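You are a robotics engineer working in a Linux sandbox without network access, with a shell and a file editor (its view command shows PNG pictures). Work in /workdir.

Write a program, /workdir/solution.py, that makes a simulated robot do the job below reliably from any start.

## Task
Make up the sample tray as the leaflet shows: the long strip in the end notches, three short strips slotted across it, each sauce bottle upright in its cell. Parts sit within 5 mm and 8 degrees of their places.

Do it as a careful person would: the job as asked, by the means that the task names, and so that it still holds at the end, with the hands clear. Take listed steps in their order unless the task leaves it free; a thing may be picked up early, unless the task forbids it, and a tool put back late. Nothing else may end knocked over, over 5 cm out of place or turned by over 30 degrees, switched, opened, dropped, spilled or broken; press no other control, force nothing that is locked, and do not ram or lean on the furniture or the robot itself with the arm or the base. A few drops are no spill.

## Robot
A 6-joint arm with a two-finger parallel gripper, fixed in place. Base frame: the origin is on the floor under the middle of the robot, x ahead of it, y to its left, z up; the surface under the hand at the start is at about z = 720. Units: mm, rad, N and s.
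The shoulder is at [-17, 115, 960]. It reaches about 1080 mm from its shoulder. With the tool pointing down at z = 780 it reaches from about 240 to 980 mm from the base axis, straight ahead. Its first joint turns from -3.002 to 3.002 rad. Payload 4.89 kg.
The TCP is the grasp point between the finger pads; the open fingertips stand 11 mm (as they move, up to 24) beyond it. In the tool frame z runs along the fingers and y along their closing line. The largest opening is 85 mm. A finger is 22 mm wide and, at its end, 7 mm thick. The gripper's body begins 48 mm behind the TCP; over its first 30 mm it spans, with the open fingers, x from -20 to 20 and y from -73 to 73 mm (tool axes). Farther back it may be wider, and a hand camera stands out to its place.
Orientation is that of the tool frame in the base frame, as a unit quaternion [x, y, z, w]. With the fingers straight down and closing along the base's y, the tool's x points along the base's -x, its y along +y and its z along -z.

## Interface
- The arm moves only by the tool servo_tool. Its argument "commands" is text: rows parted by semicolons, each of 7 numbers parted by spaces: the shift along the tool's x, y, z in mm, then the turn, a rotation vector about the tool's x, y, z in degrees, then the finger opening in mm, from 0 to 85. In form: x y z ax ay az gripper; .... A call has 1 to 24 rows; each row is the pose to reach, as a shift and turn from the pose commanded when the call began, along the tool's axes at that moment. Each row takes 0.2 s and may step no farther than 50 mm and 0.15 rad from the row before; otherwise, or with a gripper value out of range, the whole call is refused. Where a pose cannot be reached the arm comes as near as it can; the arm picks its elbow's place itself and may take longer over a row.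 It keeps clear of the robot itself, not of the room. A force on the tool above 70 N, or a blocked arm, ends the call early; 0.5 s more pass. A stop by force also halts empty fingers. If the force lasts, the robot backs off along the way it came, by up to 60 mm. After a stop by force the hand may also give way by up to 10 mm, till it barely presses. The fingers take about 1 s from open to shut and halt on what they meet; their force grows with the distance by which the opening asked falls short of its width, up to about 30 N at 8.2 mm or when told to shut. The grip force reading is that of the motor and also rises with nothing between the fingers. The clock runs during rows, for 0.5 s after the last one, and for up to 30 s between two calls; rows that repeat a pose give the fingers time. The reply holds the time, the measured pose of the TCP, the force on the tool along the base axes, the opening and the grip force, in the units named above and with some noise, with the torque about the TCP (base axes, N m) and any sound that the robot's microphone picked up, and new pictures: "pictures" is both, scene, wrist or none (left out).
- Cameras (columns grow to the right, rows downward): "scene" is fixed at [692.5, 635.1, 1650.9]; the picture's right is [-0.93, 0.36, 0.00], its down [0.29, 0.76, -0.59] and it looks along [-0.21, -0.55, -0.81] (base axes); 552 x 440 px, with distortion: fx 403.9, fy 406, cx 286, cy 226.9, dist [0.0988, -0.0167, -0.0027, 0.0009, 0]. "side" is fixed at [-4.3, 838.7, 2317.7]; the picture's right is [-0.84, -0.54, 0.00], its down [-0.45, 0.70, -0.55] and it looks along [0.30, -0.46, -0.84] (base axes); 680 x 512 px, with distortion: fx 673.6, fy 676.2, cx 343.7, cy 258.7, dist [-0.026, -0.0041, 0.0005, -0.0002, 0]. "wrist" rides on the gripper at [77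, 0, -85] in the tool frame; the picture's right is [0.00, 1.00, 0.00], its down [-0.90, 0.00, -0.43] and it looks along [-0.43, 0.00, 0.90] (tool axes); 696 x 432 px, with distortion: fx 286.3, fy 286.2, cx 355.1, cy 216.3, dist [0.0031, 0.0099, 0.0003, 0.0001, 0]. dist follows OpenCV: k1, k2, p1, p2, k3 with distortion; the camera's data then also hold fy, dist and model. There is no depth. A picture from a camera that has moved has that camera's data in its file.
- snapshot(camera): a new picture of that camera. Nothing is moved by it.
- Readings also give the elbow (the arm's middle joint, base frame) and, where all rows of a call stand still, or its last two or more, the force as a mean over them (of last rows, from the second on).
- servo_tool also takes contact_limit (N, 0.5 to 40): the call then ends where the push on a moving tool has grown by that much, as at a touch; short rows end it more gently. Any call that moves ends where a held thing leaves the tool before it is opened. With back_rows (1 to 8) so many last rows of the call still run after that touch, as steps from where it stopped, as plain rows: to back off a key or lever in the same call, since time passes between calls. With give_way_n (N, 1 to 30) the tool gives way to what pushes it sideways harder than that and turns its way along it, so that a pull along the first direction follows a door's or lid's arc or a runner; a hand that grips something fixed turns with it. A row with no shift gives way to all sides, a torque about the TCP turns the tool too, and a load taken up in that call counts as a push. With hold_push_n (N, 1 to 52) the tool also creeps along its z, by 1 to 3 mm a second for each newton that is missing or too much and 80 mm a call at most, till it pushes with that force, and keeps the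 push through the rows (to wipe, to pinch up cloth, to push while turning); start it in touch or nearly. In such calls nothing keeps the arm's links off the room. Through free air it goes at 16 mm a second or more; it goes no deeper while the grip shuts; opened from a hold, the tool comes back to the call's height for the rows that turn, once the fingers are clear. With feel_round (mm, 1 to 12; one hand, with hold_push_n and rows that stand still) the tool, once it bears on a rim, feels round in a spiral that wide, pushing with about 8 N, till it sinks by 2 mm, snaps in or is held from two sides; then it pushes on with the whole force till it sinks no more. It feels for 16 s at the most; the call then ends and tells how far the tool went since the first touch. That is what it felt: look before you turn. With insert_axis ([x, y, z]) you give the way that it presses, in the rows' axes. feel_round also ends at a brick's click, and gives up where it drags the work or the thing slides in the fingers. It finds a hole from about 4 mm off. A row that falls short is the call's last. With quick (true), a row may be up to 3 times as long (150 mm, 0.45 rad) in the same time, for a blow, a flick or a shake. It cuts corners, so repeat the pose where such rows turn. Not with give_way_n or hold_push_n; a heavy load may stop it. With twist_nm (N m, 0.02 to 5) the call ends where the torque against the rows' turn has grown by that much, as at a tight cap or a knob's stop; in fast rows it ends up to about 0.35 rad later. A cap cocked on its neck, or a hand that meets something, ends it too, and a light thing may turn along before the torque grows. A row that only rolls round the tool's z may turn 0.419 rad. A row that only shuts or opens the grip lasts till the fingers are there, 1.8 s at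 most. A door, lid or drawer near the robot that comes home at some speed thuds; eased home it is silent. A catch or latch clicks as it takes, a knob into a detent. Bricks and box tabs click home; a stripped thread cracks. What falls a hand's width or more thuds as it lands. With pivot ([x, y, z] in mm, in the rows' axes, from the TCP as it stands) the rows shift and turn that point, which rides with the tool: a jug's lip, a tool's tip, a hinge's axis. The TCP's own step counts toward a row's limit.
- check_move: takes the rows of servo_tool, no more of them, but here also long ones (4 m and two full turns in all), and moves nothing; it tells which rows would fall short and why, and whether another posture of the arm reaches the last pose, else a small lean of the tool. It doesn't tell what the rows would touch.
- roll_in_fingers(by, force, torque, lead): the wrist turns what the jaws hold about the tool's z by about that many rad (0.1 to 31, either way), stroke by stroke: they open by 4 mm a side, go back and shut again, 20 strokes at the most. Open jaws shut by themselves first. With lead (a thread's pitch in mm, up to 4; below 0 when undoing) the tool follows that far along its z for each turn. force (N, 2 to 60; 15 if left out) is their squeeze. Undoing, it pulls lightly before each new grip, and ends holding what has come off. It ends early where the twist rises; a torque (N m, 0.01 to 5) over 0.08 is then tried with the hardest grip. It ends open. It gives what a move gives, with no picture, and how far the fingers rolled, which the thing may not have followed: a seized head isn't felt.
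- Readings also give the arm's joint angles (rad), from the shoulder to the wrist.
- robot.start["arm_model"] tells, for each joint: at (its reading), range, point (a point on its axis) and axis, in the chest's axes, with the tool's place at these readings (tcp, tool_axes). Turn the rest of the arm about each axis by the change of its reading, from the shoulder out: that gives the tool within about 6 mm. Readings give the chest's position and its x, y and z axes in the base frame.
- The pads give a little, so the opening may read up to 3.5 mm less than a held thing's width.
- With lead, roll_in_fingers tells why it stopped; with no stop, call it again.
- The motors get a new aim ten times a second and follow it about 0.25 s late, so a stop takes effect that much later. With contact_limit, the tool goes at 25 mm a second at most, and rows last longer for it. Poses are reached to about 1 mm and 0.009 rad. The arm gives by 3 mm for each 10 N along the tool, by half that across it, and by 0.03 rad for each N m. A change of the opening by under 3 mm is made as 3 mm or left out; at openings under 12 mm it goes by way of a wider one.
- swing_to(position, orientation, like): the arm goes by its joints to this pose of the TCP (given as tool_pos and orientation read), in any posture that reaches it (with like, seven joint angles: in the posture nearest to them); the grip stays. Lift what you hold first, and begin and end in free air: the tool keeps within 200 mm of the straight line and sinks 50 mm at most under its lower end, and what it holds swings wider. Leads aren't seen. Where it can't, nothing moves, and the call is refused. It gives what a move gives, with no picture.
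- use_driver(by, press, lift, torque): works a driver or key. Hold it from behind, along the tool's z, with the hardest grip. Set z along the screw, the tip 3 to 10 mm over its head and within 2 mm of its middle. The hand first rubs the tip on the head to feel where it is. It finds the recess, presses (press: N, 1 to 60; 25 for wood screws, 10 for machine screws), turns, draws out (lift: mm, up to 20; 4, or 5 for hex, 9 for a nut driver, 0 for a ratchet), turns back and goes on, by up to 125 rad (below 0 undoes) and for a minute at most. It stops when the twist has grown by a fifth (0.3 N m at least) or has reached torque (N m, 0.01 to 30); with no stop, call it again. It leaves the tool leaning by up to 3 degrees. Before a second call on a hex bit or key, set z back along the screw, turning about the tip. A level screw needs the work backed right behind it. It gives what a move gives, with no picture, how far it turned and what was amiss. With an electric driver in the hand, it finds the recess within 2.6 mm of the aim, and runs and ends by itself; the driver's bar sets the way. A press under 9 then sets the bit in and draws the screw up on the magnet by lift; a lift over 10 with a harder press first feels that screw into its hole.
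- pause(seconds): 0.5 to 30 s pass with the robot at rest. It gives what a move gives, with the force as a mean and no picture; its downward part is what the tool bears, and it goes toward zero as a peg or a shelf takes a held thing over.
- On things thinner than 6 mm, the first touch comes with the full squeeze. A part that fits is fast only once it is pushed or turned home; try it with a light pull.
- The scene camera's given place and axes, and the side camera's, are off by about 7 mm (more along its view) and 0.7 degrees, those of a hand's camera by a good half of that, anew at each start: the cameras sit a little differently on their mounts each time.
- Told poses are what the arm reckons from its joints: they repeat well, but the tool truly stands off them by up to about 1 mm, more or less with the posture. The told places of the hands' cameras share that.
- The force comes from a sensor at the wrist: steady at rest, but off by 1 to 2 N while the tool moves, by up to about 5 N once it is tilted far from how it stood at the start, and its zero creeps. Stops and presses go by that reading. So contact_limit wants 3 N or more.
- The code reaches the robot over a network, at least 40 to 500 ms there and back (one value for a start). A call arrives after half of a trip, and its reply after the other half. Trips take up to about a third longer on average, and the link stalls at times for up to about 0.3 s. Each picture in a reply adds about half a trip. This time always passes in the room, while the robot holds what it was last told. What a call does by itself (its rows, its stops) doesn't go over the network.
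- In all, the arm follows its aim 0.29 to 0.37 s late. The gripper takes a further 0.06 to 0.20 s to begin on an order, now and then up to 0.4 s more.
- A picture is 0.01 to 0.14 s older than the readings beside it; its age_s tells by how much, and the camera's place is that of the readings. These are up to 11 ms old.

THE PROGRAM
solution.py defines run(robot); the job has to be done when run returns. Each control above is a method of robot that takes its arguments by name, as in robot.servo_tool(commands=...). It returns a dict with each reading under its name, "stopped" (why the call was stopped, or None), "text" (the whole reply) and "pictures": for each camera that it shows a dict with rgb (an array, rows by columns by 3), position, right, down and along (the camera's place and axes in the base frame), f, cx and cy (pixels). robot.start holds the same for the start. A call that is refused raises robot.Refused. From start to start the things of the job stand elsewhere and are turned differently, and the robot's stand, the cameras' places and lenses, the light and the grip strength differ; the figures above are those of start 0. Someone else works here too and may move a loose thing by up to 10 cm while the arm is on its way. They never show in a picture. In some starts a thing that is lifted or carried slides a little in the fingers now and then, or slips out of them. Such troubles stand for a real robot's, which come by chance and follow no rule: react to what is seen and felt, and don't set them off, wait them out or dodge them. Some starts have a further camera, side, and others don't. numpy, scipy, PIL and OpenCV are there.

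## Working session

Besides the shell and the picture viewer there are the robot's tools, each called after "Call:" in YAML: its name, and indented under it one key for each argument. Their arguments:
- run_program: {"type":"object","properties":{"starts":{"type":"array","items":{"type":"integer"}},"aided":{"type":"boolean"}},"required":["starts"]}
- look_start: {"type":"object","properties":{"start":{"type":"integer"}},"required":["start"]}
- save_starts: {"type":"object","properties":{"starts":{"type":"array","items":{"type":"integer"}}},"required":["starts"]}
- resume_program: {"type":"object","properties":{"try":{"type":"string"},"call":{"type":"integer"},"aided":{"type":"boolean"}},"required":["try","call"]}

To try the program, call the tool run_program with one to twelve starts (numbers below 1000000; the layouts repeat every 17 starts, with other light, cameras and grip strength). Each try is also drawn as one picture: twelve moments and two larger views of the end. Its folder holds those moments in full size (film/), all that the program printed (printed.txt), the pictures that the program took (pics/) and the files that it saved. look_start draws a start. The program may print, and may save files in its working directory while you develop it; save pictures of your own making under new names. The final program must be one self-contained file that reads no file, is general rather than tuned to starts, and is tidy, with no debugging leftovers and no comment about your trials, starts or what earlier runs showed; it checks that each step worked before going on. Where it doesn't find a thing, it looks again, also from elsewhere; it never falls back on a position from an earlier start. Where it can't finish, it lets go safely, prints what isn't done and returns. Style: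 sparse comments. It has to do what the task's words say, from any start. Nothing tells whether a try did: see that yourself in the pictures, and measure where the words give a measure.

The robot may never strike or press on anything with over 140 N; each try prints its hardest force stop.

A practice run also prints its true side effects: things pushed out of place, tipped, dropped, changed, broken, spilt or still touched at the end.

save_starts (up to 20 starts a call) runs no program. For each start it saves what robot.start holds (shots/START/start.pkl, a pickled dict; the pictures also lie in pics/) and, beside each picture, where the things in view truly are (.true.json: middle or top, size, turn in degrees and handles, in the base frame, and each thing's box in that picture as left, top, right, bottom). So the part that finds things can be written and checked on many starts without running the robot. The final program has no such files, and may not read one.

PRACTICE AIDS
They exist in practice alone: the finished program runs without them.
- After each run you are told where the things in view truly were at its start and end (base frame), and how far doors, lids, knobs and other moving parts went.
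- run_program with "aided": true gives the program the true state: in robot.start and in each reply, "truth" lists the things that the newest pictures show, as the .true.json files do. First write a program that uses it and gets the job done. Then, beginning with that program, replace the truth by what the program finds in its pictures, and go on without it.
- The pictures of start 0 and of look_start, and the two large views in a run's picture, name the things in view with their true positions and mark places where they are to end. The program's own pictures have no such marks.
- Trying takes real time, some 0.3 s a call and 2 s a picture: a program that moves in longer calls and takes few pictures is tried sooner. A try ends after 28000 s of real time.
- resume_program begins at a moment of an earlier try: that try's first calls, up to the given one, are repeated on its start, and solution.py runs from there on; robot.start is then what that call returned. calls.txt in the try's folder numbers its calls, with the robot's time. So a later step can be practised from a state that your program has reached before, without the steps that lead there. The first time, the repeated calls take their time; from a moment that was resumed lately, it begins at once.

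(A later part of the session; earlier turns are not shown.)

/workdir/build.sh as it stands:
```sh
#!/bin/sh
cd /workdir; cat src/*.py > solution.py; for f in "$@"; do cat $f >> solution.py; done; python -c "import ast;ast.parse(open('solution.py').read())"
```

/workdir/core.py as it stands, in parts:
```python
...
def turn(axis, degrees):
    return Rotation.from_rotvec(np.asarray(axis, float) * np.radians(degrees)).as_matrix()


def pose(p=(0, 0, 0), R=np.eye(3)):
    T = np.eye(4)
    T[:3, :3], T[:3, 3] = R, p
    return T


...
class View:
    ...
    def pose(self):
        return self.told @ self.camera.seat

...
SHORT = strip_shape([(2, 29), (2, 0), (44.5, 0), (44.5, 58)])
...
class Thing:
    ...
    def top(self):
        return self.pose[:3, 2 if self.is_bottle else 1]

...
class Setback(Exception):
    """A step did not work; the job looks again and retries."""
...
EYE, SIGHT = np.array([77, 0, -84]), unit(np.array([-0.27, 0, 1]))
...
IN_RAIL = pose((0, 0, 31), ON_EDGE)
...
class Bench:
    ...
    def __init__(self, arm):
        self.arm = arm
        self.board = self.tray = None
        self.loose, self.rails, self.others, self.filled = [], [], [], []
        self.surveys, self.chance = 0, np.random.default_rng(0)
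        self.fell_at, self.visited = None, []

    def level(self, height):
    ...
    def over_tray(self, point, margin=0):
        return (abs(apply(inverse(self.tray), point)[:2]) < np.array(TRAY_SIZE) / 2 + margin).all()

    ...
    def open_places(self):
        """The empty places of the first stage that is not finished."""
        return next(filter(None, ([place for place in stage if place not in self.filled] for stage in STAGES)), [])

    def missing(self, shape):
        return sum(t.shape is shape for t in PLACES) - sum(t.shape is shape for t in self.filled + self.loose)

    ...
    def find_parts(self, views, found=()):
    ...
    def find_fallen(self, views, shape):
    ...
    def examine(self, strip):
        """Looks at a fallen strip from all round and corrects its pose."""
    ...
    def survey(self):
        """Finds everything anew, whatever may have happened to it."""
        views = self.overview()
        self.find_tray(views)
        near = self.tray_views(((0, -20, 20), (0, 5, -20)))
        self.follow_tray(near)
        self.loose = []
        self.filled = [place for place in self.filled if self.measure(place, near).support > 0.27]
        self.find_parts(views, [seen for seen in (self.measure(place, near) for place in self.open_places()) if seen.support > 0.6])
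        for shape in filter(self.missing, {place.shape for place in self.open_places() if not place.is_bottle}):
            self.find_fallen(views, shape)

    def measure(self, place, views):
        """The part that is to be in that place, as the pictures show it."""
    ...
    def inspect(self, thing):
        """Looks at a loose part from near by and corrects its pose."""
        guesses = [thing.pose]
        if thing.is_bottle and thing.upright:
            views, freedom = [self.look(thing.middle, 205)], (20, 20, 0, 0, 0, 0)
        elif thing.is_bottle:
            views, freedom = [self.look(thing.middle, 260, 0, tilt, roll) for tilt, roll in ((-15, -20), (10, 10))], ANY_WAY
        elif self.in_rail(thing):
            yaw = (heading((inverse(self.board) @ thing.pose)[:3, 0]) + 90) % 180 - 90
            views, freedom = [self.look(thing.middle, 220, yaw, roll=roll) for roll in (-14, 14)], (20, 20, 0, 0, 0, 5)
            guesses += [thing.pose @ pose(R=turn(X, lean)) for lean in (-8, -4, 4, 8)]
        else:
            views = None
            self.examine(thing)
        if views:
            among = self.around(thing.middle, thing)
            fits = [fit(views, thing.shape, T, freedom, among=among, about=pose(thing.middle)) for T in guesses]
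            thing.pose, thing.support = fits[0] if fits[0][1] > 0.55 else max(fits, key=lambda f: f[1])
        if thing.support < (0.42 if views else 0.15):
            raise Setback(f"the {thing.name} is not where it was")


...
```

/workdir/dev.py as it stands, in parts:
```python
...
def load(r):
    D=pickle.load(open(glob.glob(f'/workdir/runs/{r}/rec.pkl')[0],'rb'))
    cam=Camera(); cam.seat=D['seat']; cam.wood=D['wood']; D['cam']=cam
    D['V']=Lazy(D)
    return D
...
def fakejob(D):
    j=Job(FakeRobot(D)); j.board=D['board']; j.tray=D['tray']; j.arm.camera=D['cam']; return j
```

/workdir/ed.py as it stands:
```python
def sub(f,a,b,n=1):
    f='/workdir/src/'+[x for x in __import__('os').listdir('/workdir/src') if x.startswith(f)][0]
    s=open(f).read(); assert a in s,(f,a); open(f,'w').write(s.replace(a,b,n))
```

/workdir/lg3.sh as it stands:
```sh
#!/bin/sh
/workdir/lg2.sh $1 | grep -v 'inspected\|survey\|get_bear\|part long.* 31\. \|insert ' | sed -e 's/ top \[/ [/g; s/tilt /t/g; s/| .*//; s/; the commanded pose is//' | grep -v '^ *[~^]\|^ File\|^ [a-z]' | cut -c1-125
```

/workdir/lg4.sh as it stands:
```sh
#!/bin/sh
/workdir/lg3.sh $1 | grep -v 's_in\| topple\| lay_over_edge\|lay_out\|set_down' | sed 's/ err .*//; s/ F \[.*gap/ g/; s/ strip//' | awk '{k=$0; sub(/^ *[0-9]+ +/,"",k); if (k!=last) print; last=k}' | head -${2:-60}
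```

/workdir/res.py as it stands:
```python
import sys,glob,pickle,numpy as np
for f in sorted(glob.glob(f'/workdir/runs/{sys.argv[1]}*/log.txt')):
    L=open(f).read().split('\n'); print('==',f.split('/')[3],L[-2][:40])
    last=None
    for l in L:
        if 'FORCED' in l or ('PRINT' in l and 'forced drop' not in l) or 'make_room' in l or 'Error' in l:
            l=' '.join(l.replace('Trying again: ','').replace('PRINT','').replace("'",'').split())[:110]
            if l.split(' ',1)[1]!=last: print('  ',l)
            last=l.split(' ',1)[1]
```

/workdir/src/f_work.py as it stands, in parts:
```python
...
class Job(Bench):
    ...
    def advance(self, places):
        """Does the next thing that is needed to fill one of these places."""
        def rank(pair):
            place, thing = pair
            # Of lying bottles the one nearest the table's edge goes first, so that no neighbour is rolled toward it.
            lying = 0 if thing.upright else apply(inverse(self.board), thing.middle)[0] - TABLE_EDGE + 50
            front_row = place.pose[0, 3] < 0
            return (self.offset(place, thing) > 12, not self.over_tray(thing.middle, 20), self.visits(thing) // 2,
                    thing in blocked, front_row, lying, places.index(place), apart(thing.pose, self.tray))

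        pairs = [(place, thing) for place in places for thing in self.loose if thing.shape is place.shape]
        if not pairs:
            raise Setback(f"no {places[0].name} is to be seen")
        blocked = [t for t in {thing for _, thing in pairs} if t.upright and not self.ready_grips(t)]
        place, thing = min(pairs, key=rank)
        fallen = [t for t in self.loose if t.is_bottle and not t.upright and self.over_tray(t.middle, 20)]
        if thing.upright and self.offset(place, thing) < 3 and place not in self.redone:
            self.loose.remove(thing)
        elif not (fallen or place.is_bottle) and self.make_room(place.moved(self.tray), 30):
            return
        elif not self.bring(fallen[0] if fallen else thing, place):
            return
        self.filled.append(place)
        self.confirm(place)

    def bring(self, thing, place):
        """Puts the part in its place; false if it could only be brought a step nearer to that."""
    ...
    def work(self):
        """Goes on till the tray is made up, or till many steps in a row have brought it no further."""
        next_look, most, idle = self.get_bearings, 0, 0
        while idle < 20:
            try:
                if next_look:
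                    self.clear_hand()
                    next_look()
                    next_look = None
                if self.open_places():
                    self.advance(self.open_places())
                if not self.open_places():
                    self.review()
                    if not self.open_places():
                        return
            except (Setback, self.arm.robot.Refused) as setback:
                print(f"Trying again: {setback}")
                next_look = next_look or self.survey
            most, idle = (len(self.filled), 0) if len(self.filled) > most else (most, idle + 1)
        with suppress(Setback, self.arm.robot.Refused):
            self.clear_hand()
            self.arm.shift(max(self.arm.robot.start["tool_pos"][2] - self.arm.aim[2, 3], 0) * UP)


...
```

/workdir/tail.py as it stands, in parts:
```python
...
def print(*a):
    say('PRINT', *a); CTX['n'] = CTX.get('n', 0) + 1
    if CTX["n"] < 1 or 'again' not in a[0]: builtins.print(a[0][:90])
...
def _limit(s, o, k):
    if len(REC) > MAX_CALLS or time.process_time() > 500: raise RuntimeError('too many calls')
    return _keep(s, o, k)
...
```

```bash
cd /workdir && f(){ ./lg4.sh $1 600 | grep -v "insert\|stop forced\|PRINT forced\|stop row.*touch\|grip open" | sed 's/ bottle//' | cut -c1-74 | awk '{k=$2" "$3; if(!(k==last && $2=="examined")) print; last=k}'; }; f 032_start40 | head -38; echo; f 032_start30 | head -60;  grep -a "^7[0-3][0-9] .*\(measured\|part \)" runs/032_start30/log.txt | cut -c1-100 | head -8
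```

```text
 14 take long [ -9.8 234.9 31. ] s=0.76
 22 stop row 8: the held thing left the tool tcp [ 29.7 35.3 126.3] g 0.0
 43 examined long [ 18.7 139.5 29.9] [-69 69 -22] s=0.24
 49 take long [ 18.8 140.1 29.9] [-69 68 -23] s=0.24
 70 examined long [-163.9 544. -10.5] [-88 -47 0] s=0.44
 70 take long [-163.9 544. -10.5] [-88 -47 0] s=0.44
 97 take short [-39.7 284.7 31. ] s=0.77
114 take short [-39.5 334.6 31. ] s=0.70
119 stop row 4: the held thing left the tool tcp [-19.2 335.3 87.3] g 0.0
132 take short [-36.8 334.6 31. ] s=0.76
141 stop row 7: the held thing left the tool tcp [ 0.9 214.5 96. ] g 0.0
168 examined short [ 22.8 255.4 16.4] [77 64 -1] s=0.29
171 take short [-39.6 384.3 31. ] s=0.78
193 examined short [ 22.6 255.4 16.3] [77 64 -1] s=0.28
193 take short [ 22.6 255.4 16.3] [77 64 -1] s=0.28
212 examined short [-162.6 488.6 -10.5] [-88 -47 0] s=0.52
212 take short [-162.6 488.6 -10.5] [-88 -47 0] s=0.52
221 FORCED ['sho [-34 497 -11] t90']
249 examined short [-33.7 496.2 -10.5] [63 78 0] s=0.55
256 take short [-33.7 496.1 -10.5] [63 78 0] s=0.54
275 examined short [-164.2 489.1 -10.5] [-89 -46 0] s=0.52
275 take short [-164.2 489.1 -10.5] [-89 -46 0] s=0.52
284 FORCED ['sho [103 335 1] t90']
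299 take short [-36.6 231.2 31. ] [ 0 -14 99] s=0.53
303 PRINT the fingers missed the short
316 take short [-35.9 231.2 31. ] [ 0 -14 99] s=0.57
321 PRINT the fingers missed the short
348 examined short [103.7 334.3 1.5] [ 72 -70 0] s=0.26
354 push short [103.7 334.4 1.5] [ 72 -69 0] s=0.24
372 take short [-36.4 231.2 31. ] [ 0 -14 99] s=0.54
376 PRINT the fingers missed the short
391 take short [-31.2 231.3 31. ] [ 0 -14 99] s=0.55
396 PRINT the fingers missed the short
422 examined short [ 74.8 362.5 1.5] [ 72 -69 0] s=0.24
429 push short [ 74.7 362.5 1.5] [ 72 -69 0] s=0.24
447 take short [-36.5 231.3 31. ] [ 0 -14 99] s=0.56
451 PRINT the fingers missed the short
466 take short [-36.1 231.1 31. ] [ 0 -14 99] s=0.56

 14 take long [ -9.4 235. 31. ] s=0.72
 32 take short [-39.3 284.9 31. ] s=0.76
 38 FORCED ['sho [-31 208 10] t108']
 60 examined short [-31.1 207.1 10. ] [ 0 -94 -33] s=0.22
 63 MOVED short [-61.2 25.9]
 63 take short [ 21.8 360.9 31. ] s=0.70
 67 PRINT the fingers missed the short
 92 examined short [-30.9 207. 10.2] [ 0 -95 -32] s=0.24
 95 take short [-39.4 334.9 31. ] s=0.73
115 take short [-39.5 384.3 31. ] s=0.75
137 examined short [-31. 207. 10.1] [ 0 -95 -33] s=0.23
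137 take short [-31. 207. 10.1] [ 0 -95 -33] s=0.23
143 PRINT the short slipped out
168 examined short [-31.1 206.7 10. ] [ 0 -95 -32] s=0.21
196 take short [-31.1 206.6 10.2] [ 0 -95 -32] s=0.22
202 PRINT the short slipped out
227 examined short [-30.9 206.7 10.1] [ 0 -95 -32] s=0.22
233 push short [-31. 206.5 10. ] [ 0 -95 -32] s=0.22
262 examined short [-30.8 193. 1.5] [ -1 -100 0] s=0.25
266 push short [-30.7 193. 1.5] [ -1 -100 0] s=0.24
288 take short [-37.5 239.7 31. ] [ 0 21 98] s=0.46
292 PRINT the fingers missed the short
311 examined short [-100.2 193.9 1.5] [ -3 -100 0] s=0.21
315 push short [-100.3 193.9 1.5] [ -1 -100 0] s=0.22
315 take short [-100.3 193.9 1.5] [ -1 -100 0] s=0.22
337 examined short [-162.6 489.1 -10.5] [-89 -46 0] s=0.46
337 take short [-162.6 489.1 -10.5] [-89 -46 0] s=0.46
349 stop row 7: the held thing left the tool tcp [-39.6 174.5 130.3] g 0.0
373 examined short [ 4.9 238.3 15.4] [ 14 -99 0] s=0.21
401 take short [ 4.9 238.3 15.3] [ 14 -99 -1] s=0.20
420 examined short [-162.5 489.8 -10.5] [-89 -46 0] s=0.46
420 take short [-162.5 489.8 -10.5] [-89 -46 0] s=0.46
430 stop row 11: the held thing left the tool tcp [ 88.8 168.8 133.1] g 0.
451 examined short [ 97.5 163.2 1.5] [ 42 -91 0] s=0.25
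457 take short [ 97.5 163.3 1.5] [ 42 -91 0] s=0.26
478 examined short [-163.2 489.2 -10.5] [-88 -47 0] s=0.46
478 take short [-163.2 489.2 -10.5] [-88 -47 0] s=0.46
489 FORCED ['sho [-35 285 15] t90']
514 examined short [-34.7 284.9 15.3] [ 4 -100 1] s=0.31
520 take short [-34.6 284.9 15.4] [ 3 -100 1] s=0.30
527 stop row 10: the held thing left the tool tcp [-81. 521.2 55. ] g 56.2
553 examined short [-51. 432.3 4.2] [-73 -65 22] s=0.36
560 take short [-51. 432.4 3.9] [-73 -65 21] s=0.36
581 examined short [-162.6 489.5 -10.5] [-89 -46 0] s=0.47
581 take short [-162.6 489.5 -10.5] [-89 -46 0] s=0.47
601 take red [ 65.8 -190. 62. ] s=0.68
619 take yellow [ 65.6 -270.1 62. ] s=0.75
625 stop row 4: the held thing left the tool tcp [ 90.1 -165.2 135.1] g 0.
635 take yellow [-144.4 -261. 62. ] s=0.85
652 take green [ -37.8 -268.4 62. ] s=0.55
670 take white [-106.3 -107. 62. ] s=0.79
687 take white [ -19.2 -190.1 62. ] s=0.74
698 FORCED ['whi [ 0 49 86] t46']
734 PRINT no short is to be seen
751 Traceback (most recent call last):
RuntimeError: too many calls

751 cpu 452 t 1992 mem 562
706  measured long strip [27.1 -0.7 31.8] top [  0  -1 100] s=0.52 err [ 0.8 -0.6 -1.2] tilt 0 off [
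706  measured short strip [ 25.9 -47.1  32.1] top [ -1  -1 100] s=0.73 err [-0.4  0.  -0.9] tilt 0 o
706  measured short strip [26.2 -0.2 32.8] top [ -1   1 100] s=0.61 err [-0.1 -0.1 -0.2] tilt 0 off 
706  measured short strip [27.4 46.  32.2] top [ -1   0 100] s=0.26 err [ 0.1  0.2 -0.8] tilt 0 off 
706  measured red bottle [51.2 71.6 66. ] top [  0   0 100] s=0.77 err [-0.1  0.8 -0. ] tilt 0 off [
706  measured yellow bottle [50.2 23.6 66. ] top [  0   0 100] s=0.91 err [-0.1 -0.2 -0. ] tilt 0 of
706  measured green bottle [ 49.1 -23.2  66. ] top [  0   0 100] s=0.92 err [ 0.8 -0.1 -0. ] tilt 0 
706  measured white bottle [ 51.  -69.9  66. ] top [  0   0 100] s=0.88 err [ 0.7 -0.8 -0. ] tilt 0 
```

```bash
cd /workdir && cat > t43.py <<'EOF'
from dev import *
res={True:[],False:[]}
for r in sys.argv[1:]:
    D=load(r); j=fakejob(D); R=D['rec']; B=D['board']; K=D['V'].k
    j.rails=[]
    ks=[k for k in K if R[k][0].endswith('examine') and all(k+d in K and R[k+d][0]==R[k][0] for d in (1,2,3)) and not (k-1 in K and R[k-1][0]==R[k][0])]
    n=0
    for k in ks:
        vs=[D['V'][k+d] for d in range(4)]
        at=np.mean([v.tool[:3,3]+v.tool[:3,:3]@(SIGHT*240+EYE) for v in vs],0); tr=[t for d in range(4) for t in R[k+d][2].get('truth') or [] if 'div' in t['name']]
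        for p in ((-36,232),(-40,285),(-40,335),(-40,385)):
            T=B@pose((*p,0))@IN_RAIL
            if np.linalg.norm(at-T[:3,3])>60 or any('long' in t['name'] and np.linalg.norm(T[:3,3]-t['centre'])<40 for t in tr): continue
            real=any('short' in t['name'] and t['tilt']<12 and np.linalg.norm(T[:3,3]-t['centre'])<14 for t in tr)
            th=Thing(SHORT,T); j.all_round=lambda p:vs; j.examine(th)
            if real or th.top[2]>0.9: res[real].append(round(float(th.support),2))
            n+=1
        if n>7: break
print('real',sorted(res[True])); print('empty',sorted(res[False]))
EOF
timeout 550 python t43.py 031_start1 031_start11 032_start30 032_start40 029_start16 029_start10 029_start32 027_start10 027_start11 027_start32
```

```text
real []
empty []
```

```bash
cd /workdir && sed -i "s/ks=\[k for k in K if R.*/ks=[k for k in K if R[k][0].endswith('examine') and k+1 not in [] and R[k+1][0]!=R[k][0]]; KK=K/; s/vs=\[D\['V'\]\[k+d\] for d in range(4)\]/ii=[i for i in K if i<=k][-4:]; vs=[D['V'][i] for i in ii]/; s/for d in range(4) for t in R\[k+d\]/for i in ii for t in R[i]/" t43.py && timeout 550 python t43.py 031_start1 031_start11 032_start30 032_start40 029_start16 029_start10 029_start32 027_start10 027_start11 027_start32
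```

```text
real [-0.14, -0.14, -0.13, -0.13]
empty [-0.15, -0.14, -0.13, -0.13, -0.12, -0.04, -0.04, 0.01, 0.02, 0.06, 0.07]
```

```bash
cd /workdir && python - <<'EOF'
from ed import sub
sub('e',"""        self.fell_at, self.visited = None, []
""","""        self.fell_at, self.visited, self.sought_in_vain = None, [], False
""")
sub('e',"""            guesses += [thing.pose @ pose(R=turn(X, lean)) for lean in (-8, -4, 4, 8)]
""","""            # A strip can lean in its rail, but an empty rail looks much like that.
            if thing.support > 0.42 or self.sought_in_vain:
                guesses += [thing.pose @ pose(R=turn(X, lean)) for lean in (-8, -4, 4, 8)]
""")
sub('e',"""        self.filled = [place for place in self.filled if self.measure(place, near).support > 0.27]
        self.find_parts(views, [seen for seen in (self.measure(place, near) for place in self.open_places()) if seen.support > 0.6])
        for shape in filter(self.missing, {place.shape for place in self.open_places() if not place.is_bottle}):
            self.find_fallen(views, shape)
""","""        self.filled = [place for place in self.filled if not place.is_bottle or self.measure(place, near).support > 0.27]
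        seated = [self.measure(place, near) for place in self.open_places()]
        self.find_parts(views, [t for t in seated if t.support > (0.6 if t.is_bottle else 0.35)])
        if not self.lying_on_tray():
            self.filled = [place for place in self.filled if place.is_bottle or self.measure(place, near).support > 0.2]
        for shape in filter(self.missing, {place.shape for place in self.open_places() if not place.is_bottle}):
            self.find_fallen(views, shape)
            self.sought_in_vain = self.missing(shape) > 0

    def lying_on_tray(self):
        return [t for t in self.loose if t.is_bottle and not t.upright and self.over_tray(t.middle, 20)]
""")
sub('f',"""        if not pairs:
            raise Setback(f"no {places[0].name} is to be seen")
""","""        if self.lying_on_tray():
            self.bring(self.lying_on_tray()[0], places[0])
            return
        if not pairs:
            raise Setback(f"no {places[0].name} is to be seen")
""")
sub('f',"""        fallen = [t for t in self.loose if t.is_bottle and not t.upright and self.over_tray(t.middle, 20)]
""","")
sub('f',"""        elif not (fallen or place.is_bottle) and self.make_room""","""        elif not place.is_bottle and self.make_room""")
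sub('f',"""self.bring(fallen[0] if fallen else thing, place)""","""self.bring(thing, place)""")
sub('f',"while idle < 20:","while idle < 30:")
EOF
sed -n '/    def advance/,/    def review/p' src/f_work.py
```

```text
    def advance(self, places):
        """Does the next thing that is needed to fill one of these places."""
        def rank(pair):
            place, thing = pair
            # Of lying bottles the one nearest the table's edge goes first, so that no neighbour is rolled toward it.
            lying = 0 if thing.upright else apply(inverse(self.board), thing.middle)[0] - TABLE_EDGE + 50
            front_row = place.pose[0, 3] < 0
            return (self.offset(place, thing) > 12, not self.over_tray(thing.middle, 20), self.visits(thing) // 2,
                    thing in blocked, front_row, lying, places.index(place), apart(thing.pose, self.tray))

        pairs = [(place, thing) for place in places for thing in self.loose if thing.shape is place.shape]
        if self.lying_on_tray():
            self.bring(self.lying_on_tray()[0], places[0])
            return
        if not pairs:
            raise Setback(f"no {places[0].name} is to be seen")
        blocked = [t for t in {thing for _, thing in pairs} if t.upright and not self.ready_grips(t)]
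        place, thing = min(pairs, key=rank)
        if thing.upright and self.offset(place, thing) < 3 and place not in self.redone:
            self.loose.remove(thing)
        elif not place.is_bottle and self.make_room(place.moved(self.tray), 30):
            return
        elif not self.bring(thing, place):
            return
        self.filled.append(place)
        self.confirm(place)

    def bring(self, thing, place):
        """Puts the part in its place; false if it could only be brought a step nearer to that."""
        self.misses[thing.shape] += 1
        self.visited.append(thing.middle)
        self.inspect(thing)
        grips = self.ready_grips(thing) if thing.shape is place.shape else []
        if not grips:
            (self.stand_up if thing.is_bottle else self.lay_out)(thing)
            return False
        self.take(thing, grips[0])
        short = self.insert(place)
        if not (place.is_bottle or short < 2 or self.press_home(place)):
            raise Setback(f"the {place.name} does not go down")
        return True

    def review(self):
```

```bash
cd /workdir && python - <<'EOF'
from ed import sub
sub('f',"""        pairs = [(place, thing) for place in places for thing in self.loose if thing.shape is place.shape]
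        if self.lying_on_tray():
            self.bring(self.lying_on_tray()[0], places[0])
            return
""","""        pairs = ([(places[0], bottle) for bottle in self.lying_on_tray()]
                 or [(place, thing) for place in places for thing in self.loose if thing.shape is place.shape])
""")
sub('f',"""        elif not place.is_bottle and self.make_room""","""        elif not thing.is_bottle and self.make_room""")
EOF
python mock.py 020_start14 | tail -1
sed -i 's/time.process_time() > 500/time.process_time() > 900/' tail.py
sed -i '2s/.*/P_STRIP, P_BOTTLE, MOST, STOP_AFTER, MAX_CALLS = 0.0, 0.4, 3, 13, 900/; 3s/.*/P_CELL = 0.15/' drop2.py; ./build.sh tail.py drop2.py
```

```text
green bottle at [ -25. -245.   62.] open 48 along 109 room 85.9 toolz [-0.  0. -1.] | -37,-209@20 -64,23@19 -64,23@85 1,23@85 1,23@85 1,23@85 1,25@0 1,22@0 1,23@0 | room 8 reach 1 wall 195 t 0.4
```

Call:
run_program:
  starts: [57,58,63,66]
  aided: true

```text
start 57: the program ran to its end; ended at 920 s after 454 calls; force stops 0; side effects: none; picture: runs/033_start57/film.png
truly, at the start (base frame, mm): long divider strip middle [715.0, 367.0, 763.0], turned 0.0 degrees; short divider strip middle [685.0, 417.0, 763.0], turned 0.0 degrees; short divider strip middle [685.0, 467.0, 763.0], turned 0.0 degrees; short divider strip middle [685.0, 517.0, 763.0], turned 0.0 degrees; red sauce bottle middle [780.0, -79.0, 794.0], turned 71.0 degrees; yellow sauce bottle middle [620.0, -138.0, 794.0], turned -90.0 degrees; green sauce bottle middle [688.0, -379.0, 740.0], turned -180.0 degrees; white sauce bottle middle [713.0, -35.0, 794.0], turned 47.0 degrees; red sauce bottle middle [684.0, -212.0, 794.0], turned -69.0 degrees; yellow sauce bottle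 middle [646.0, -64.0, 794.0], turned -2.0 degrees; green sauce bottle middle [701.0, -126.0, 794.0], turned 74.0 degrees; white sauce bottle middle [599.0, 63.0, 794.0], turned -105.0 degrees
truly, at the end (base frame, mm): long divider strip middle [750.0, 132.0, 765.0], turned 90.0 degrees; short divider strip middle [750.0, 85.0, 765.0], turned 0.0 degrees; short divider strip middle [750.0, 132.0, 765.0], turned -2.0 degrees; short divider strip middle [749.0, 179.0, 765.0], turned 0.0 degrees; red sauce bottle middle [773.0, 203.0, 798.0], turned -153.0 degrees; yellow sauce bottle middle [773.0, 155.0, 798.0], turned -90.0 degrees; green sauce bottle middle [725.0, 156.0, 798.0], turned -113.0 degrees; white sauce bottle middle [726.0, 203.0, 798.0], turned 47.0 degrees; red sauce bottle middle [726.0, 62.0, 798.0], turned -63.0 degrees; yellow sauce bottle middle [726.0, 109.0, 798.0], turned -146.0 degrees; green sauce bottle middle [773.0, 109.0, 798.0], turned 75.0 degrees; white sauce bottle middle [773.0, 62.0, 798.0], turned -105.0 degrees; white sample tray middle [750.0, 132.0, 753.0], turned -90.0 degrees; bottle work board middle [725.0, 132.0, 733.0], turned -90.0 degrees; sample tray leaflet middle [1056.0, 67.0, 853.0], turned -74.0 degrees; rubber ball middle [810.0, -218.0, 754.0], turned -90.0 degrees
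truly, parts that move: lid left corner tab turns from 85 (shut) to 0 (open) degrees: -0 at the start, -0 to -0 on the way, -0 at the end; lid left corner tab turns from 85 (shut) to 0 (open) degrees: -0 at the start, -0 to -0 on the way, -0 at the end
The tray is made up.

start 58: the program ran to its end; ended at 795 s after 392 calls; force stops 0; side effects: none; picture: runs/033_start58/film.png
truly, at the start (base frame, mm): long divider strip middle [765.0, 417.0, 763.0], turned 0.0 degrees; short divider strip middle [735.0, 467.0, 763.0], turned 0.0 degrees; short divider strip middle [735.0, 517.0, 763.0], turned 0.0 degrees; short divider strip middle [735.0, 567.0, 763.0], turned 0.0 degrees; red sauce bottle middle [840.0, -8.0, 794.0], turned -90.0 degrees; yellow sauce bottle middle [636.0, -86.0, 794.0], turned -26.0 degrees; green sauce bottle middle [647.0, -216.0, 794.0], turned 33.0 degrees; white sauce bottle middle [638.0, 14.0, 794.0], turned 104.0 degrees; red sauce bottle middle [784.0, -308.0, 740.0], turned -3.0 degrees; yellow sauce bottle middle [840.0, -88.0, 794.0], turned -90.0 degrees; green sauce bottle middle [713.0, -112.0, 794.0], turned 82.0 degrees; white sauce bottle middle [702.0, 61.0, 794.0], turned 83.0 degrees
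truly, at the end (base frame, mm): long divider strip middle [800.0, 182.0, 765.0], turned 90.0 degrees; short divider strip middle [801.0, 135.0, 765.0], turned 0.0 degrees; short divider strip middle [800.0, 182.0, 765.0], turned -1.0 degrees; short divider strip middle [800.0, 229.0, 765.0], turned 0.0 degrees; red sauce bottle middle [776.0, 111.0, 798.0], turned -115.0 degrees; yellow sauce bottle middle [776.0, 159.0, 798.0], turned -25.0 degrees; green sauce bottle middle [776.0, 207.0, 798.0], turned 33.0 degrees; white sauce bottle middle [776.0, 253.0, 798.0], turned 105.0 degrees; red sauce bottle middle [823.0, 253.0, 798.0], turned -26.0 degrees; yellow sauce bottle middle [823.0, 205.0, 798.0], turned -98.0 degrees; green sauce bottle middle [823.0, 159.0, 798.0], turned 81.0 degrees; white sauce bottle middle [824.0, 112.0, 798.0], turned 81.0 degrees; white sample tray middle [801.0, 182.0, 753.0], turned -90.0 degrees; bottle work board middle [775.0, 182.0, 733.0], turned -90.0 degrees; rubber ball middle [860.0, -168.0, 754.0], turned -90.0 degrees; sample tray leaflet middle [1154.0, 314.0, 853.0], turned -77.0 degrees
truly, parts that move: lid left corner tab turns from 85 (shut) to 0 (open) degrees: -0 at the start, -0 to -0 on the way, -0 at the end; lid left corner tab turns from 85 (shut) to 0 (open) degrees: -0 at the start, -0 to -0 on the way, -0 at the end; lid left corner tab turns from 85 (shut) to 0 (open) degrees: -0.1 at the start, -0.1 to -0.1 on the way, -0.1 at the end; lid left corner tab turns from 85 (shut) to 0 (open) degrees: -0 at the start, -0 to -0 on the way, -0 at the end
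The tray is made up.

start 63: the program ran to its end; ended at 1133 s after 528 calls; force stops 0; side effects: none; picture: runs/033_start63/film.png
truly, at the start (base frame, mm): long divider strip middle [105.0, 765.0, 763.0], turned 45.0 degrees; short divider strip middle [48.0, 779.0, 763.0], turned 45.0 degrees; short divider strip middle [13.0, 815.0, 763.0], turned 45.0 degrees; short divider strip middle [-22.0, 850.0, 763.0], turned 45.0 degrees; red sauce bottle middle [472.0, 513.0, 794.0], turned -18.0 degrees; yellow sauce bottle middle [354.0, 321.0, 794.0], turned 96.0 degrees; green sauce bottle middle [514.0, 217.0, 782.0], turned -129.0 degrees; white sauce bottle middle [270.0, 458.0, 794.0], turned -112.0 degrees; red sauce bottle middle [648.0, 264.0, 740.0], turned -134.0 degrees; yellow sauce bottle middle [515.0, 461.0, 794.0], turned -45.0 degrees; green sauce bottle middle [455.0, 401.0, 794.0], turned -45.0 degrees; white sauce bottle middle [356.0, 472.0, 794.0], turned -69.0 degrees
truly, at the end (base frame, mm): long divider strip middle [297.0, 624.0, 765.0], turned -45.0 degrees; short divider strip middle [330.0, 592.0, 765.0], turned 45.0 degrees; short divider strip middle [297.0, 625.0, 765.0], turned 45.0 degrees; short divider strip middle [264.0, 658.0, 765.0], turned -136.0 degrees; red sauce bottle middle [264.0, 690.0, 798.0], turned -90.0 degrees; yellow sauce bottle middle [297.0, 591.0, 798.0], turned 95.0 degrees; green sauce bottle middle [330.0, 625.0, 798.0], turned -128.0 degrees; white sauce bottle middle [230.0, 657.0, 798.0], turned -118.0 degrees; red sauce bottle middle [329.0, 557.0, 798.0], turned 27.0 degrees; yellow sauce bottle middle [297.0, 658.0, 798.0], turned -45.0 degrees; green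 sauce bottle middle [263.0, 624.0, 798.0], turned 77.0 degrees; white sauce bottle middle [363.0, 590.0, 798.0], turned -68.0 degrees; white sample tray middle [297.0, 625.0, 753.0], turned -45.0 degrees; bottle work board middle [278.0, 606.0, 733.0], turned -45.0 degrees; sample tray leaflet middle [552.0, 836.0, 853.0], turned -47.0 degrees; rubber ball middle [595.0, 412.0, 754.0], turned -57.0 degrees
truly, parts that move: lid left corner tab turns from 85 (shut) to 0 (open) degrees: -0 at the start, -0 to -0 on the way, -0 at the end; lid left corner tab turns from 85 (shut) to 0 (open) degrees: -0 at the start, -0 to -0 on the way, -0 at the end; lid left corner tab turns from 85 (shut) to 0 (open) degrees: -0 at the start, -0 to -0 on the way, -0 at the end; lid left corner tab turns from 85 (shut) to 0 (open) degrees: -0.1 at the start, -0.1 to -0.1 on the way, -0.1 at the end
The tray is made up.

start 66: the program ran to its end; ended at 1065 s after 504 calls; force stops 0; side effects: none; picture: runs/033_start66/film.png
truly, at the start (base frame, mm): long divider strip middle [765.0, -175.0, 763.0], turned -45.0 degrees; short divider strip middle [779.0, -119.0, 763.0], turned -45.0 degrees; short divider strip middle [815.0, -83.0, 763.0], turned -45.0 degrees; short divider strip middle [850.0, -48.0, 763.0], turned -45.0 degrees; red sauce bottle middle [515.0, -260.0, 794.0], turned 46.0 degrees; yellow sauce bottle middle [341.0, -465.0, 794.0], turned -135.0 degrees; green sauce bottle middle [258.0, -525.0, 794.0], turned -29.0 degrees; white sauce bottle middle [456.0, -347.0, 794.0], turned 27.0 degrees; red sauce bottle middle [230.0, -674.0, 740.0], turned 137.0 degrees; yellow sauce bottle middle [544.0, -489.0, 794.0], turned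 123.0 degrees; green sauce bottle middle [453.0, -485.0, 794.0], turned -47.0 degrees; white sauce bottle middle [583.0, -214.0, 794.0], turned 101.0 degrees; rubber ball middle [419.0, -656.0, 754.0], turned -135.0 degrees
truly, at the end (base frame, mm): long divider strip middle [625.0, -367.0, 765.0], turned 45.0 degrees; short divider strip middle [593.0, -401.0, 765.0], turned -43.0 degrees; short divider strip middle [625.0, -368.0, 765.0], turned -46.0 degrees; short divider strip middle [659.0, -334.0, 765.0], turned -44.0 degrees; red sauce bottle middle [692.0, -333.0, 798.0], turned -180.0 degrees; yellow sauce bottle middle [658.0, -368.0, 798.0], turned -135.0 degrees; green sauce bottle middle [625.0, -334.0, 798.0], turned -74.0 degrees; white sauce bottle middle [657.0, -301.0, 798.0], turned 29.0 degrees; red sauce bottle middle [560.0, -400.0, 798.0], turned -143.0 degrees; yellow sauce bottle middle [592.0, -367.0, 798.0], turned 163.0 degrees; green sauce bottle middle [625.0, -400.0, 798.0], turned -47.0 degrees; white sauce bottle middle [591.0, -434.0, 798.0], turned 59.0 degrees; white sample tray middle [625.0, -367.0, 753.0], turned -135.0 degrees; bottle work board middle [606.0, -349.0, 733.0], turned -135.0 degrees; sample tray leaflet middle [818.0, -648.0, 853.0], turned -115.0 degrees; rubber ball middle [419.0, -656.0, 754.0], turned -135.0 degrees
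truly, parts that move: lid left corner tab turns from 85 (shut) to 0 (open) degrees: -0 at the start, -0 to -0 on the way, -0 at the end; lid left corner tab turns from 85 (shut) to 0 (open) degrees: -0.1 at the start, -0.1 to -0.1 on the way, -0.1 at the end; lid left corner tab turns from 85 (shut) to 0 (open) degrees: -0.1 at the start, -0.1 to -0.1 on the way, -0.1 at the end; lid front flap turns from 74 (shut) to 0 (open) degrees: 16.5 at the start, 9.6 to 16.5 on the way, 16.5 at the end; lid left corner tab turns from 85 (shut) to 0 (open) degrees: -0 at the start, -0 to -0 on the way, -0 at the end; lid front flap turns from 74 (shut) to 0 (open) degrees: 16.5 at the start, 16.5 to 16.5 on the way, 16.5 at the end; lid front flap turns from 74 (shut) to 0 (open) degrees: 9.6 at the start, 9.6 to 9.6 on the way, 9.6 at the end; lid left corner tab turns from 85 (shut) to 0 (open) degrees: 0 at the start, 0 to 0 on the way, 0 at the end
The tray is made up.
```

```bash
cd /workdir && python res.py 033 | cut -c1-200 | head -12; ./build.sh && rm -rf src_v34 && cp -r src src_v34 && grep -n "open(\|pickle\|truth\|say(" solution.py; wc -l solution.py
```

```text
== 033_start57 452 cpu 47 t 920 mem 296
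   94 FORCED [red [147 52 20] t90]
   111 FORCED [red [ 156 -142 20] t90]
   127 FORCED [yel [-1 23 79] t99]
   233 the fingers missed the red bottle
   452 The tray is made up.
== 033_start58 386 cpu 34 t 795 mem 295
   100 FORCED [red [204 74 10] t101]
   119 FORCED [yel [ 52 10 124] t3]
   145 FORCED [yel [ 43 36 124] t1]
   386 The tray is made up.
== 033_start63 526 cpu 53 t 1133 mem 301
1533 solution.py
```

Call:
run_program:
  starts: [306,324,342,360,378]

```text
start 306: the program ran to its end; ended at 642 s after 312 calls; force stops 0; side effects: none; picture: runs/034_start306/film.png
truly, at the start (base frame, mm): long divider strip middle [565.0, 317.0, 763.0], turned 0.0 degrees; short divider strip middle [535.0, 367.0, 763.0], turned 0.0 degrees; short divider strip middle [535.0, 417.0, 763.0], turned 0.0 degrees; short divider strip middle [535.0, 467.0, 763.0], turned 0.0 degrees; red sauce bottle middle [446.0, 40.0, 794.0], turned 114.0 degrees; yellow sauce bottle middle [502.0, -177.0, 794.0], turned -17.0 degrees; green sauce bottle middle [603.0, -425.0, 740.0], turned -179.0 degrees; white sauce bottle middle [647.0, -102.0, 794.0], turned -38.0 degrees; red sauce bottle middle [562.0, -422.0, 740.0], turned -177.0 degrees; yellow sauce bottle middle [640.0, -188.0, 794.0], turned -90.0 degrees; green sauce bottle middle [573.0, -196.0, 794.0], turned 32.0 degrees; white sauce bottle middle [450.0, 125.0, 794.0], turned -85.0 degrees; white sample tray middle [600.0, 82.0, 753.0], turned -90.0 degrees; bottle work board middle [575.0, 82.0, 733.0], turned -90.0 degrees; rubber ball middle [660.0, -268.0, 754.0], turned -90.0 degrees; sample tray leaflet middle [939.0, 46.0, 853.0], turned -85.0 degrees
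truly, at the end (base frame, mm): long divider strip middle [600.0, 82.0, 765.0], turned 90.0 degrees; short divider strip middle [600.0, 35.0, 765.0], turned 0.0 degrees; short divider strip middle [600.0, 82.0, 765.0], turned 0.0 degrees; short divider strip middle [599.0, 129.0, 765.0], turned 1.0 degrees; red sauce bottle middle [623.0, 153.0, 798.0], turned 113.0 degrees; yellow sauce bottle middle [576.0, 59.0, 798.0], turned -16.0 degrees; green sauce bottle middle [575.0, 106.0, 798.0], turned -172.0 degrees; white sauce bottle middle [575.0, 152.0, 798.0], turned -39.0 degrees; red sauce bottle middle [576.0, 11.0, 798.0], turned -45.0 degrees; yellow sauce bottle middle [622.0, 106.0, 798.0], turned -89.0 degrees; green sauce bottle middle [622.0, 59.0, 798.0], turned 33.0 degrees; white sauce bottle middle [623.0, 12.0, 798.0], turned -84.0 degrees; white sample tray middle [600.0, 82.0, 753.0], turned -90.0 degrees; bottle work board middle [575.0, 82.0, 733.0], turned -90.0 degrees; sample tray leaflet middle [939.0, 46.0, 853.0], turned -85.0 degrees; rubber ball middle [660.0, -268.0, 754.0], turned -90.0 degrees
truly, parts that move: lid left corner tab turns from 85 (shut) to 0 (open) degrees: -0 at the start, -0 to -0 on the way, -0 at the end; lid left corner tab turns from 85 (shut) to 0 (open) degrees: -0 at the start, -0 to -0 on the way, -0 at the end; lid left corner tab turns from 85 (shut) to 0 (open) degrees: -0 at the start, -0 to -0 on the way, -0 at the end
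The tray is made up.

start 324: the program ran to its end; ended at 467 s after 234 calls; force stops 0; side effects: none; picture: runs/034_start324/film.png
truly, at the start (base frame, mm): long divider strip middle [615.0, 417.0, 763.0], turned 0.0 degrees; short divider strip middle [585.0, 467.0, 763.0], turned 0.0 degrees; short divider strip middle [585.0, 517.0, 763.0], turned 0.0 degrees; short divider strip middle [585.0, 567.0, 763.0], turned 0.0 degrees; red sauce bottle middle [563.0, 76.0, 794.0], turned 105.0 degrees; yellow sauce bottle middle [501.0, -109.0, 794.0], turned -95.0 degrees; green sauce bottle middle [548.0, -201.0, 794.0], turned 146.0 degrees; white sauce bottle middle [703.0, -19.0, 794.0], turned 24.0 degrees; red sauce bottle middle [637.0, -235.0, 794.0], turned 37.0 degrees; yellow sauce bottle middle [690.0, -88.0, 794.0], turned -90.0 degrees; green sauce bottle middle [620.0, -94.0, 794.0], turned -84.0 degrees; white sauce bottle middle [679.0, 51.0, 794.0], turned 176.0 degrees; white sample tray middle [650.0, 182.0, 753.0], turned -90.0 degrees; bottle work board middle [625.0, 182.0, 733.0], turned -90.0 degrees
truly, at the end (base frame, mm): long divider strip middle [650.0, 182.0, 765.0], turned -90.0 degrees; short divider strip middle [650.0, 135.0, 765.0], turned 0.0 degrees; short divider strip middle [650.0, 182.0, 765.0], turned 0.0 degrees; short divider strip middle [649.0, 229.0, 765.0], turned 0.0 degrees; red sauce bottle middle [674.0, 253.0, 798.0], turned 105.0 degrees; yellow sauce bottle middle [626.0, 159.0, 798.0], turned -95.0 degrees; green sauce bottle middle [625.0, 206.0, 798.0], turned 145.0 degrees; white sauce bottle middle [626.0, 252.0, 798.0], turned 23.0 degrees; red sauce bottle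 middle [627.0, 112.0, 798.0], turned 39.0 degrees; yellow sauce bottle middle [674.0, 205.0, 798.0], turned -90.0 degrees; green sauce bottle middle [672.0, 158.0, 798.0], turned -83.0 degrees; white sauce bottle middle [674.0, 112.0, 798.0], turned 175.0 degrees; white sample tray middle [650.0, 182.0, 753.0], turned -90.0 degrees; bottle work board middle [625.0, 182.0, 733.0], turned -90.0 degrees; sample tray leaflet middle [943.0, 89.0, 853.0], turned -76.0 degrees; rubber ball middle [710.0, -168.0, 754.0], turned -90.0 degrees
truly, parts that move: lid left corner tab turns from 85 (shut) to 0 (open) degrees: -0 at the start, -0 to -0 on the way, -0 at the end; lid left corner tab turns from 85 (shut) to 0 (open) degrees: -0 at the start, -0 to -0 on the way, -0 at the end; lid left corner tab turns from 85 (shut) to 0 (open) degrees: -0.1 at the start, -0.1 to -0.1 on the way, -0.1 at the end; lid left corner tab turns from 85 (shut) to 0 (open) degrees: -0.1 at the start, -0.1 to -0.1 on the way, -0.1 at the end
The tray is made up.

start 342: the program ran to its end; ended at 662 s after 311 calls; force stops 0; side effects: none; picture: runs/034_start342/film.png
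truly, at the start (base frame, mm): long divider strip middle [665.0, 317.0, 763.0], turned 0.0 degrees; short divider strip middle [635.0, 367.0, 763.0], turned 0.0 degrees; short divider strip middle [635.0, 417.0, 763.0], turned 0.0 degrees; short divider strip middle [635.0, 467.0, 763.0], turned 0.0 degrees; red sauce bottle middle [597.0, -65.0, 794.0], turned -179.0 degrees; yellow sauce bottle middle [537.0, -156.0, 794.0], turned 0.0 degrees; green sauce bottle middle [595.0, -325.0, 794.0], turned 166.0 degrees; white sauce bottle middle [528.0, -6.0, 794.0], turned 2.0 degrees; red sauce bottle middle [677.0, -292.0, 794.0], turned -143.0 degrees; yellow sauce bottle middle [741.0, -96.0, 794.0], turned 80.0 degrees; green sauce bottle middle [655.0, -188.0, 794.0], turned -90.0 degrees; white sauce bottle middle [578.0, 141.0, 794.0], turned 16.0 degrees; white sample tray middle [700.0, 82.0, 753.0], turned -90.0 degrees; bottle work board middle [675.0, 82.0, 733.0], turned -90.0 degrees; rubber ball middle [760.0, -268.0, 754.0], turned -90.0 degrees
truly, at the end (base frame, mm): long divider strip middle [700.0, 82.0, 765.0], turned 90.0 degrees; short divider strip middle [700.0, 35.0, 765.0], turned 0.0 degrees; short divider strip middle [700.0, 82.0, 765.0], turned 0.0 degrees; short divider strip middle [699.0, 129.0, 765.0], turned 1.0 degrees; red sauce bottle middle [724.0, 152.0, 798.0], turned -165.0 degrees; yellow sauce bottle middle [677.0, 58.0, 798.0], turned 0.0 degrees; green sauce bottle middle [677.0, 105.0, 798.0], turned -170.0 degrees; white sauce bottle middle [677.0, 152.0, 798.0], turned 2.0 degrees; red sauce bottle middle [676.0, 12.0, 798.0], turned -142.0 degrees; yellow sauce bottle middle [723.0, 106.0, 798.0], turned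 78.0 degrees; green sauce bottle middle [723.0, 59.0, 798.0], turned -97.0 degrees; white sauce bottle middle [724.0, 11.0, 798.0], turned 15.0 degrees; white sample tray middle [700.0, 82.0, 753.0], turned -90.0 degrees; bottle work board middle [675.0, 82.0, 733.0], turned -90.0 degrees; sample tray leaflet middle [1029.0, 17.0, 853.0], turned -72.0 degrees; rubber ball middle [760.0, -268.0, 754.0], turned -90.0 degrees
truly, parts that move: lid left corner tab turns from 85 (shut) to 0 (open) degrees: -0 at the start, -0 to -0 on the way, -0 at the end; lid left corner tab turns from 85 (shut) to 0 (open) degrees: -0 at the start, -0 to -0 on the way, -0 at the end; lid left corner tab turns from 85 (shut) to 0 (open) degrees: -0 at the start, -0 to -0 on the way, -0 at the end
Trying again: stopped in row 10: the held thing left the tool; the commanded pose is now the measured one
Trying again: stopped in row 4: the held thing left the tool; the commanded pose is now the measured one
Trying again: stopped in row 6: the held thing left the tool; the commanded pose is now the measured one
The tray is made up.

start 360: the program ran to its end; ended at 461 s after 228 calls; force stops 0; side effects: none; picture: runs/034_start360/film.png
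truly, at the start (base frame, mm): long divider strip middle [615.0, 367.0, 763.0], turned 0.0 degrees; short divider strip middle [585.0, 417.0, 763.0], turned 0.0 degrees; short divider strip middle [585.0, 467.0, 763.0], turned 0.0 degrees; short divider strip middle [585.0, 517.0, 763.0], turned 0.0 degrees; red sauce bottle middle [494.0, 185.0, 794.0], turned 142.0 degrees; yellow sauce bottle middle [513.0, -77.0, 794.0], turned 120.0 degrees; green sauce bottle middle [528.0, -267.0, 794.0], turned 111.0 degrees; white sauce bottle middle [560.0, 35.0, 794.0], turned 94.0 degrees; red sauce bottle middle [605.0, -218.0, 794.0], turned -90.0 degrees; yellow sauce bottle middle [700.0, -47.0, 794.0], turned -129.0 degrees; green sauce bottle middle [580.0, -89.0, 794.0], turned -174.0 degrees; white sauce bottle middle [635.0, -18.0, 794.0], turned 170.0 degrees
truly, at the end (base frame, mm): long divider strip middle [651.0, 132.0, 765.0], turned 90.0 degrees; short divider strip middle [650.0, 85.0, 765.0], turned 0.0 degrees; short divider strip middle [650.0, 132.0, 765.0], turned 0.0 degrees; short divider strip middle [651.0, 179.0, 765.0], turned 0.0 degrees; red sauce bottle middle [674.0, 201.0, 798.0], turned 141.0 degrees; yellow sauce bottle middle [627.0, 108.0, 798.0], turned 120.0 degrees; green sauce bottle middle [627.0, 156.0, 798.0], turned 109.0 degrees; white sauce bottle middle [674.0, 62.0, 798.0], turned 94.0 degrees; red sauce bottle middle [626.0, 62.0, 798.0], turned -90.0 degrees; yellow sauce bottle middle [674.0, 156.0, 798.0], turned -131.0 degrees; green sauce bottle middle [674.0, 108.0, 798.0], turned -173.0 degrees; white sauce bottle middle [627.0, 202.0, 798.0], turned 168.0 degrees; white sample tray middle [651.0, 132.0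, 753.0], turned -90.0 degrees; bottle work board middle [625.0, 132.0, 733.0], turned -90.0 degrees; rubber ball middle [710.0, -218.0, 754.0], turned -90.0 degrees; sample tray leaflet middle [990.0, 196.0, 853.0], turned -103.0 degrees
truly, parts that move: lid left corner tab turns from 85 (shut) to 0 (open) degrees: -0 at the start, -0 to -0 on the way, -0 at the end; lid left corner tab turns from 85 (shut) to 0 (open) degrees: -0 at the start, -0 to -0 on the way, -0 at the end
The tray is made up.

start 378: the program ran to its end; ended at 430 s after 231 calls; force stops 0; side effects: none; picture: runs/034_start378/film.png
truly, at the start (base frame, mm): long divider strip middle [665.0, 417.0, 763.0], turned 0.0 degrees; short divider strip middle [635.0, 467.0, 763.0], turned 0.0 degrees; short divider strip middle [635.0, 517.0, 763.0], turned 0.0 degrees; short divider strip middle [635.0, 567.0, 763.0], turned 0.0 degrees; red sauce bottle middle [592.0, 208.0, 794.0], turned 108.0 degrees; yellow sauce bottle middle [555.0, -93.0, 794.0], turned -113.0 degrees; green sauce bottle middle [626.0, -265.0, 782.0], turned -78.0 degrees; white sauce bottle middle [738.0, 5.0, 794.0], turned -46.0 degrees; red sauce bottle middle [685.0, -198.0, 794.0], turned 77.0 degrees; yellow sauce bottle middle [756.0, -96.0, 794.0], turned -175.0 degrees; green sauce bottle middle [625.0, -133.0, 794.0], turned 169.0 degrees; white sauce bottle middle [551.0, 127.0, 794.0], turned 98.0 degrees
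truly, at the end (base frame, mm): long divider strip middle [700.0, 182.0, 765.0], turned -90.0 degrees; short divider strip middle [699.0, 135.0, 765.0], turned 0.0 degrees; short divider strip middle [700.0, 182.0, 765.0], turned 0.0 degrees; short divider strip middle [699.0, 229.0, 765.0], turned 0.0 degrees; red sauce bottle middle [724.0, 253.0, 798.0], turned 107.0 degrees; yellow sauce bottle middle [677.0, 159.0, 798.0], turned -111.0 degrees; green sauce bottle middle [676.0, 205.0, 798.0], turned -77.0 degrees; white sauce bottle middle [677.0, 253.0, 798.0], turned -46.0 degrees; red sauce bottle middle [676.0, 111.0, 798.0], turned 76.0 degrees; yellow sauce bottle middle [724.0, 206.0, 798.0], turned -175.0 degrees; green sauce bottle middle [722.0, 159.0, 798.0], turned 166.0 degrees; white sauce bottle middle [723.0, 111.0, 798.0], turned 100.0 degrees; white sample tray middle [700.0, 182.0, 753.0], turned -90.0 degrees; bottle work board middle [675.0, 182.0, 733.0], turned -90.0 degrees; rubber ball middle [760.0, -168.0, 754.0], turned -90.0 degrees; sample tray leaflet middle [1032.0, 279.0, 853.0], turned -102.0 degrees
truly, parts that move: lid left corner tab turns from 85 (shut) to 0 (open) degrees: -0 at the start, -0 to -0 on the way, -0 at the end; lid left corner tab turns from 85 (shut) to 0 (open) degrees: -0 at the start, -0 to -0 on the way, -0 at the end; lid left corner tab turns from 85 (shut) to 0 (open) degrees: -0 at the start, -0 to -0 on the way, -0 at the end
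The tray is made up.
```

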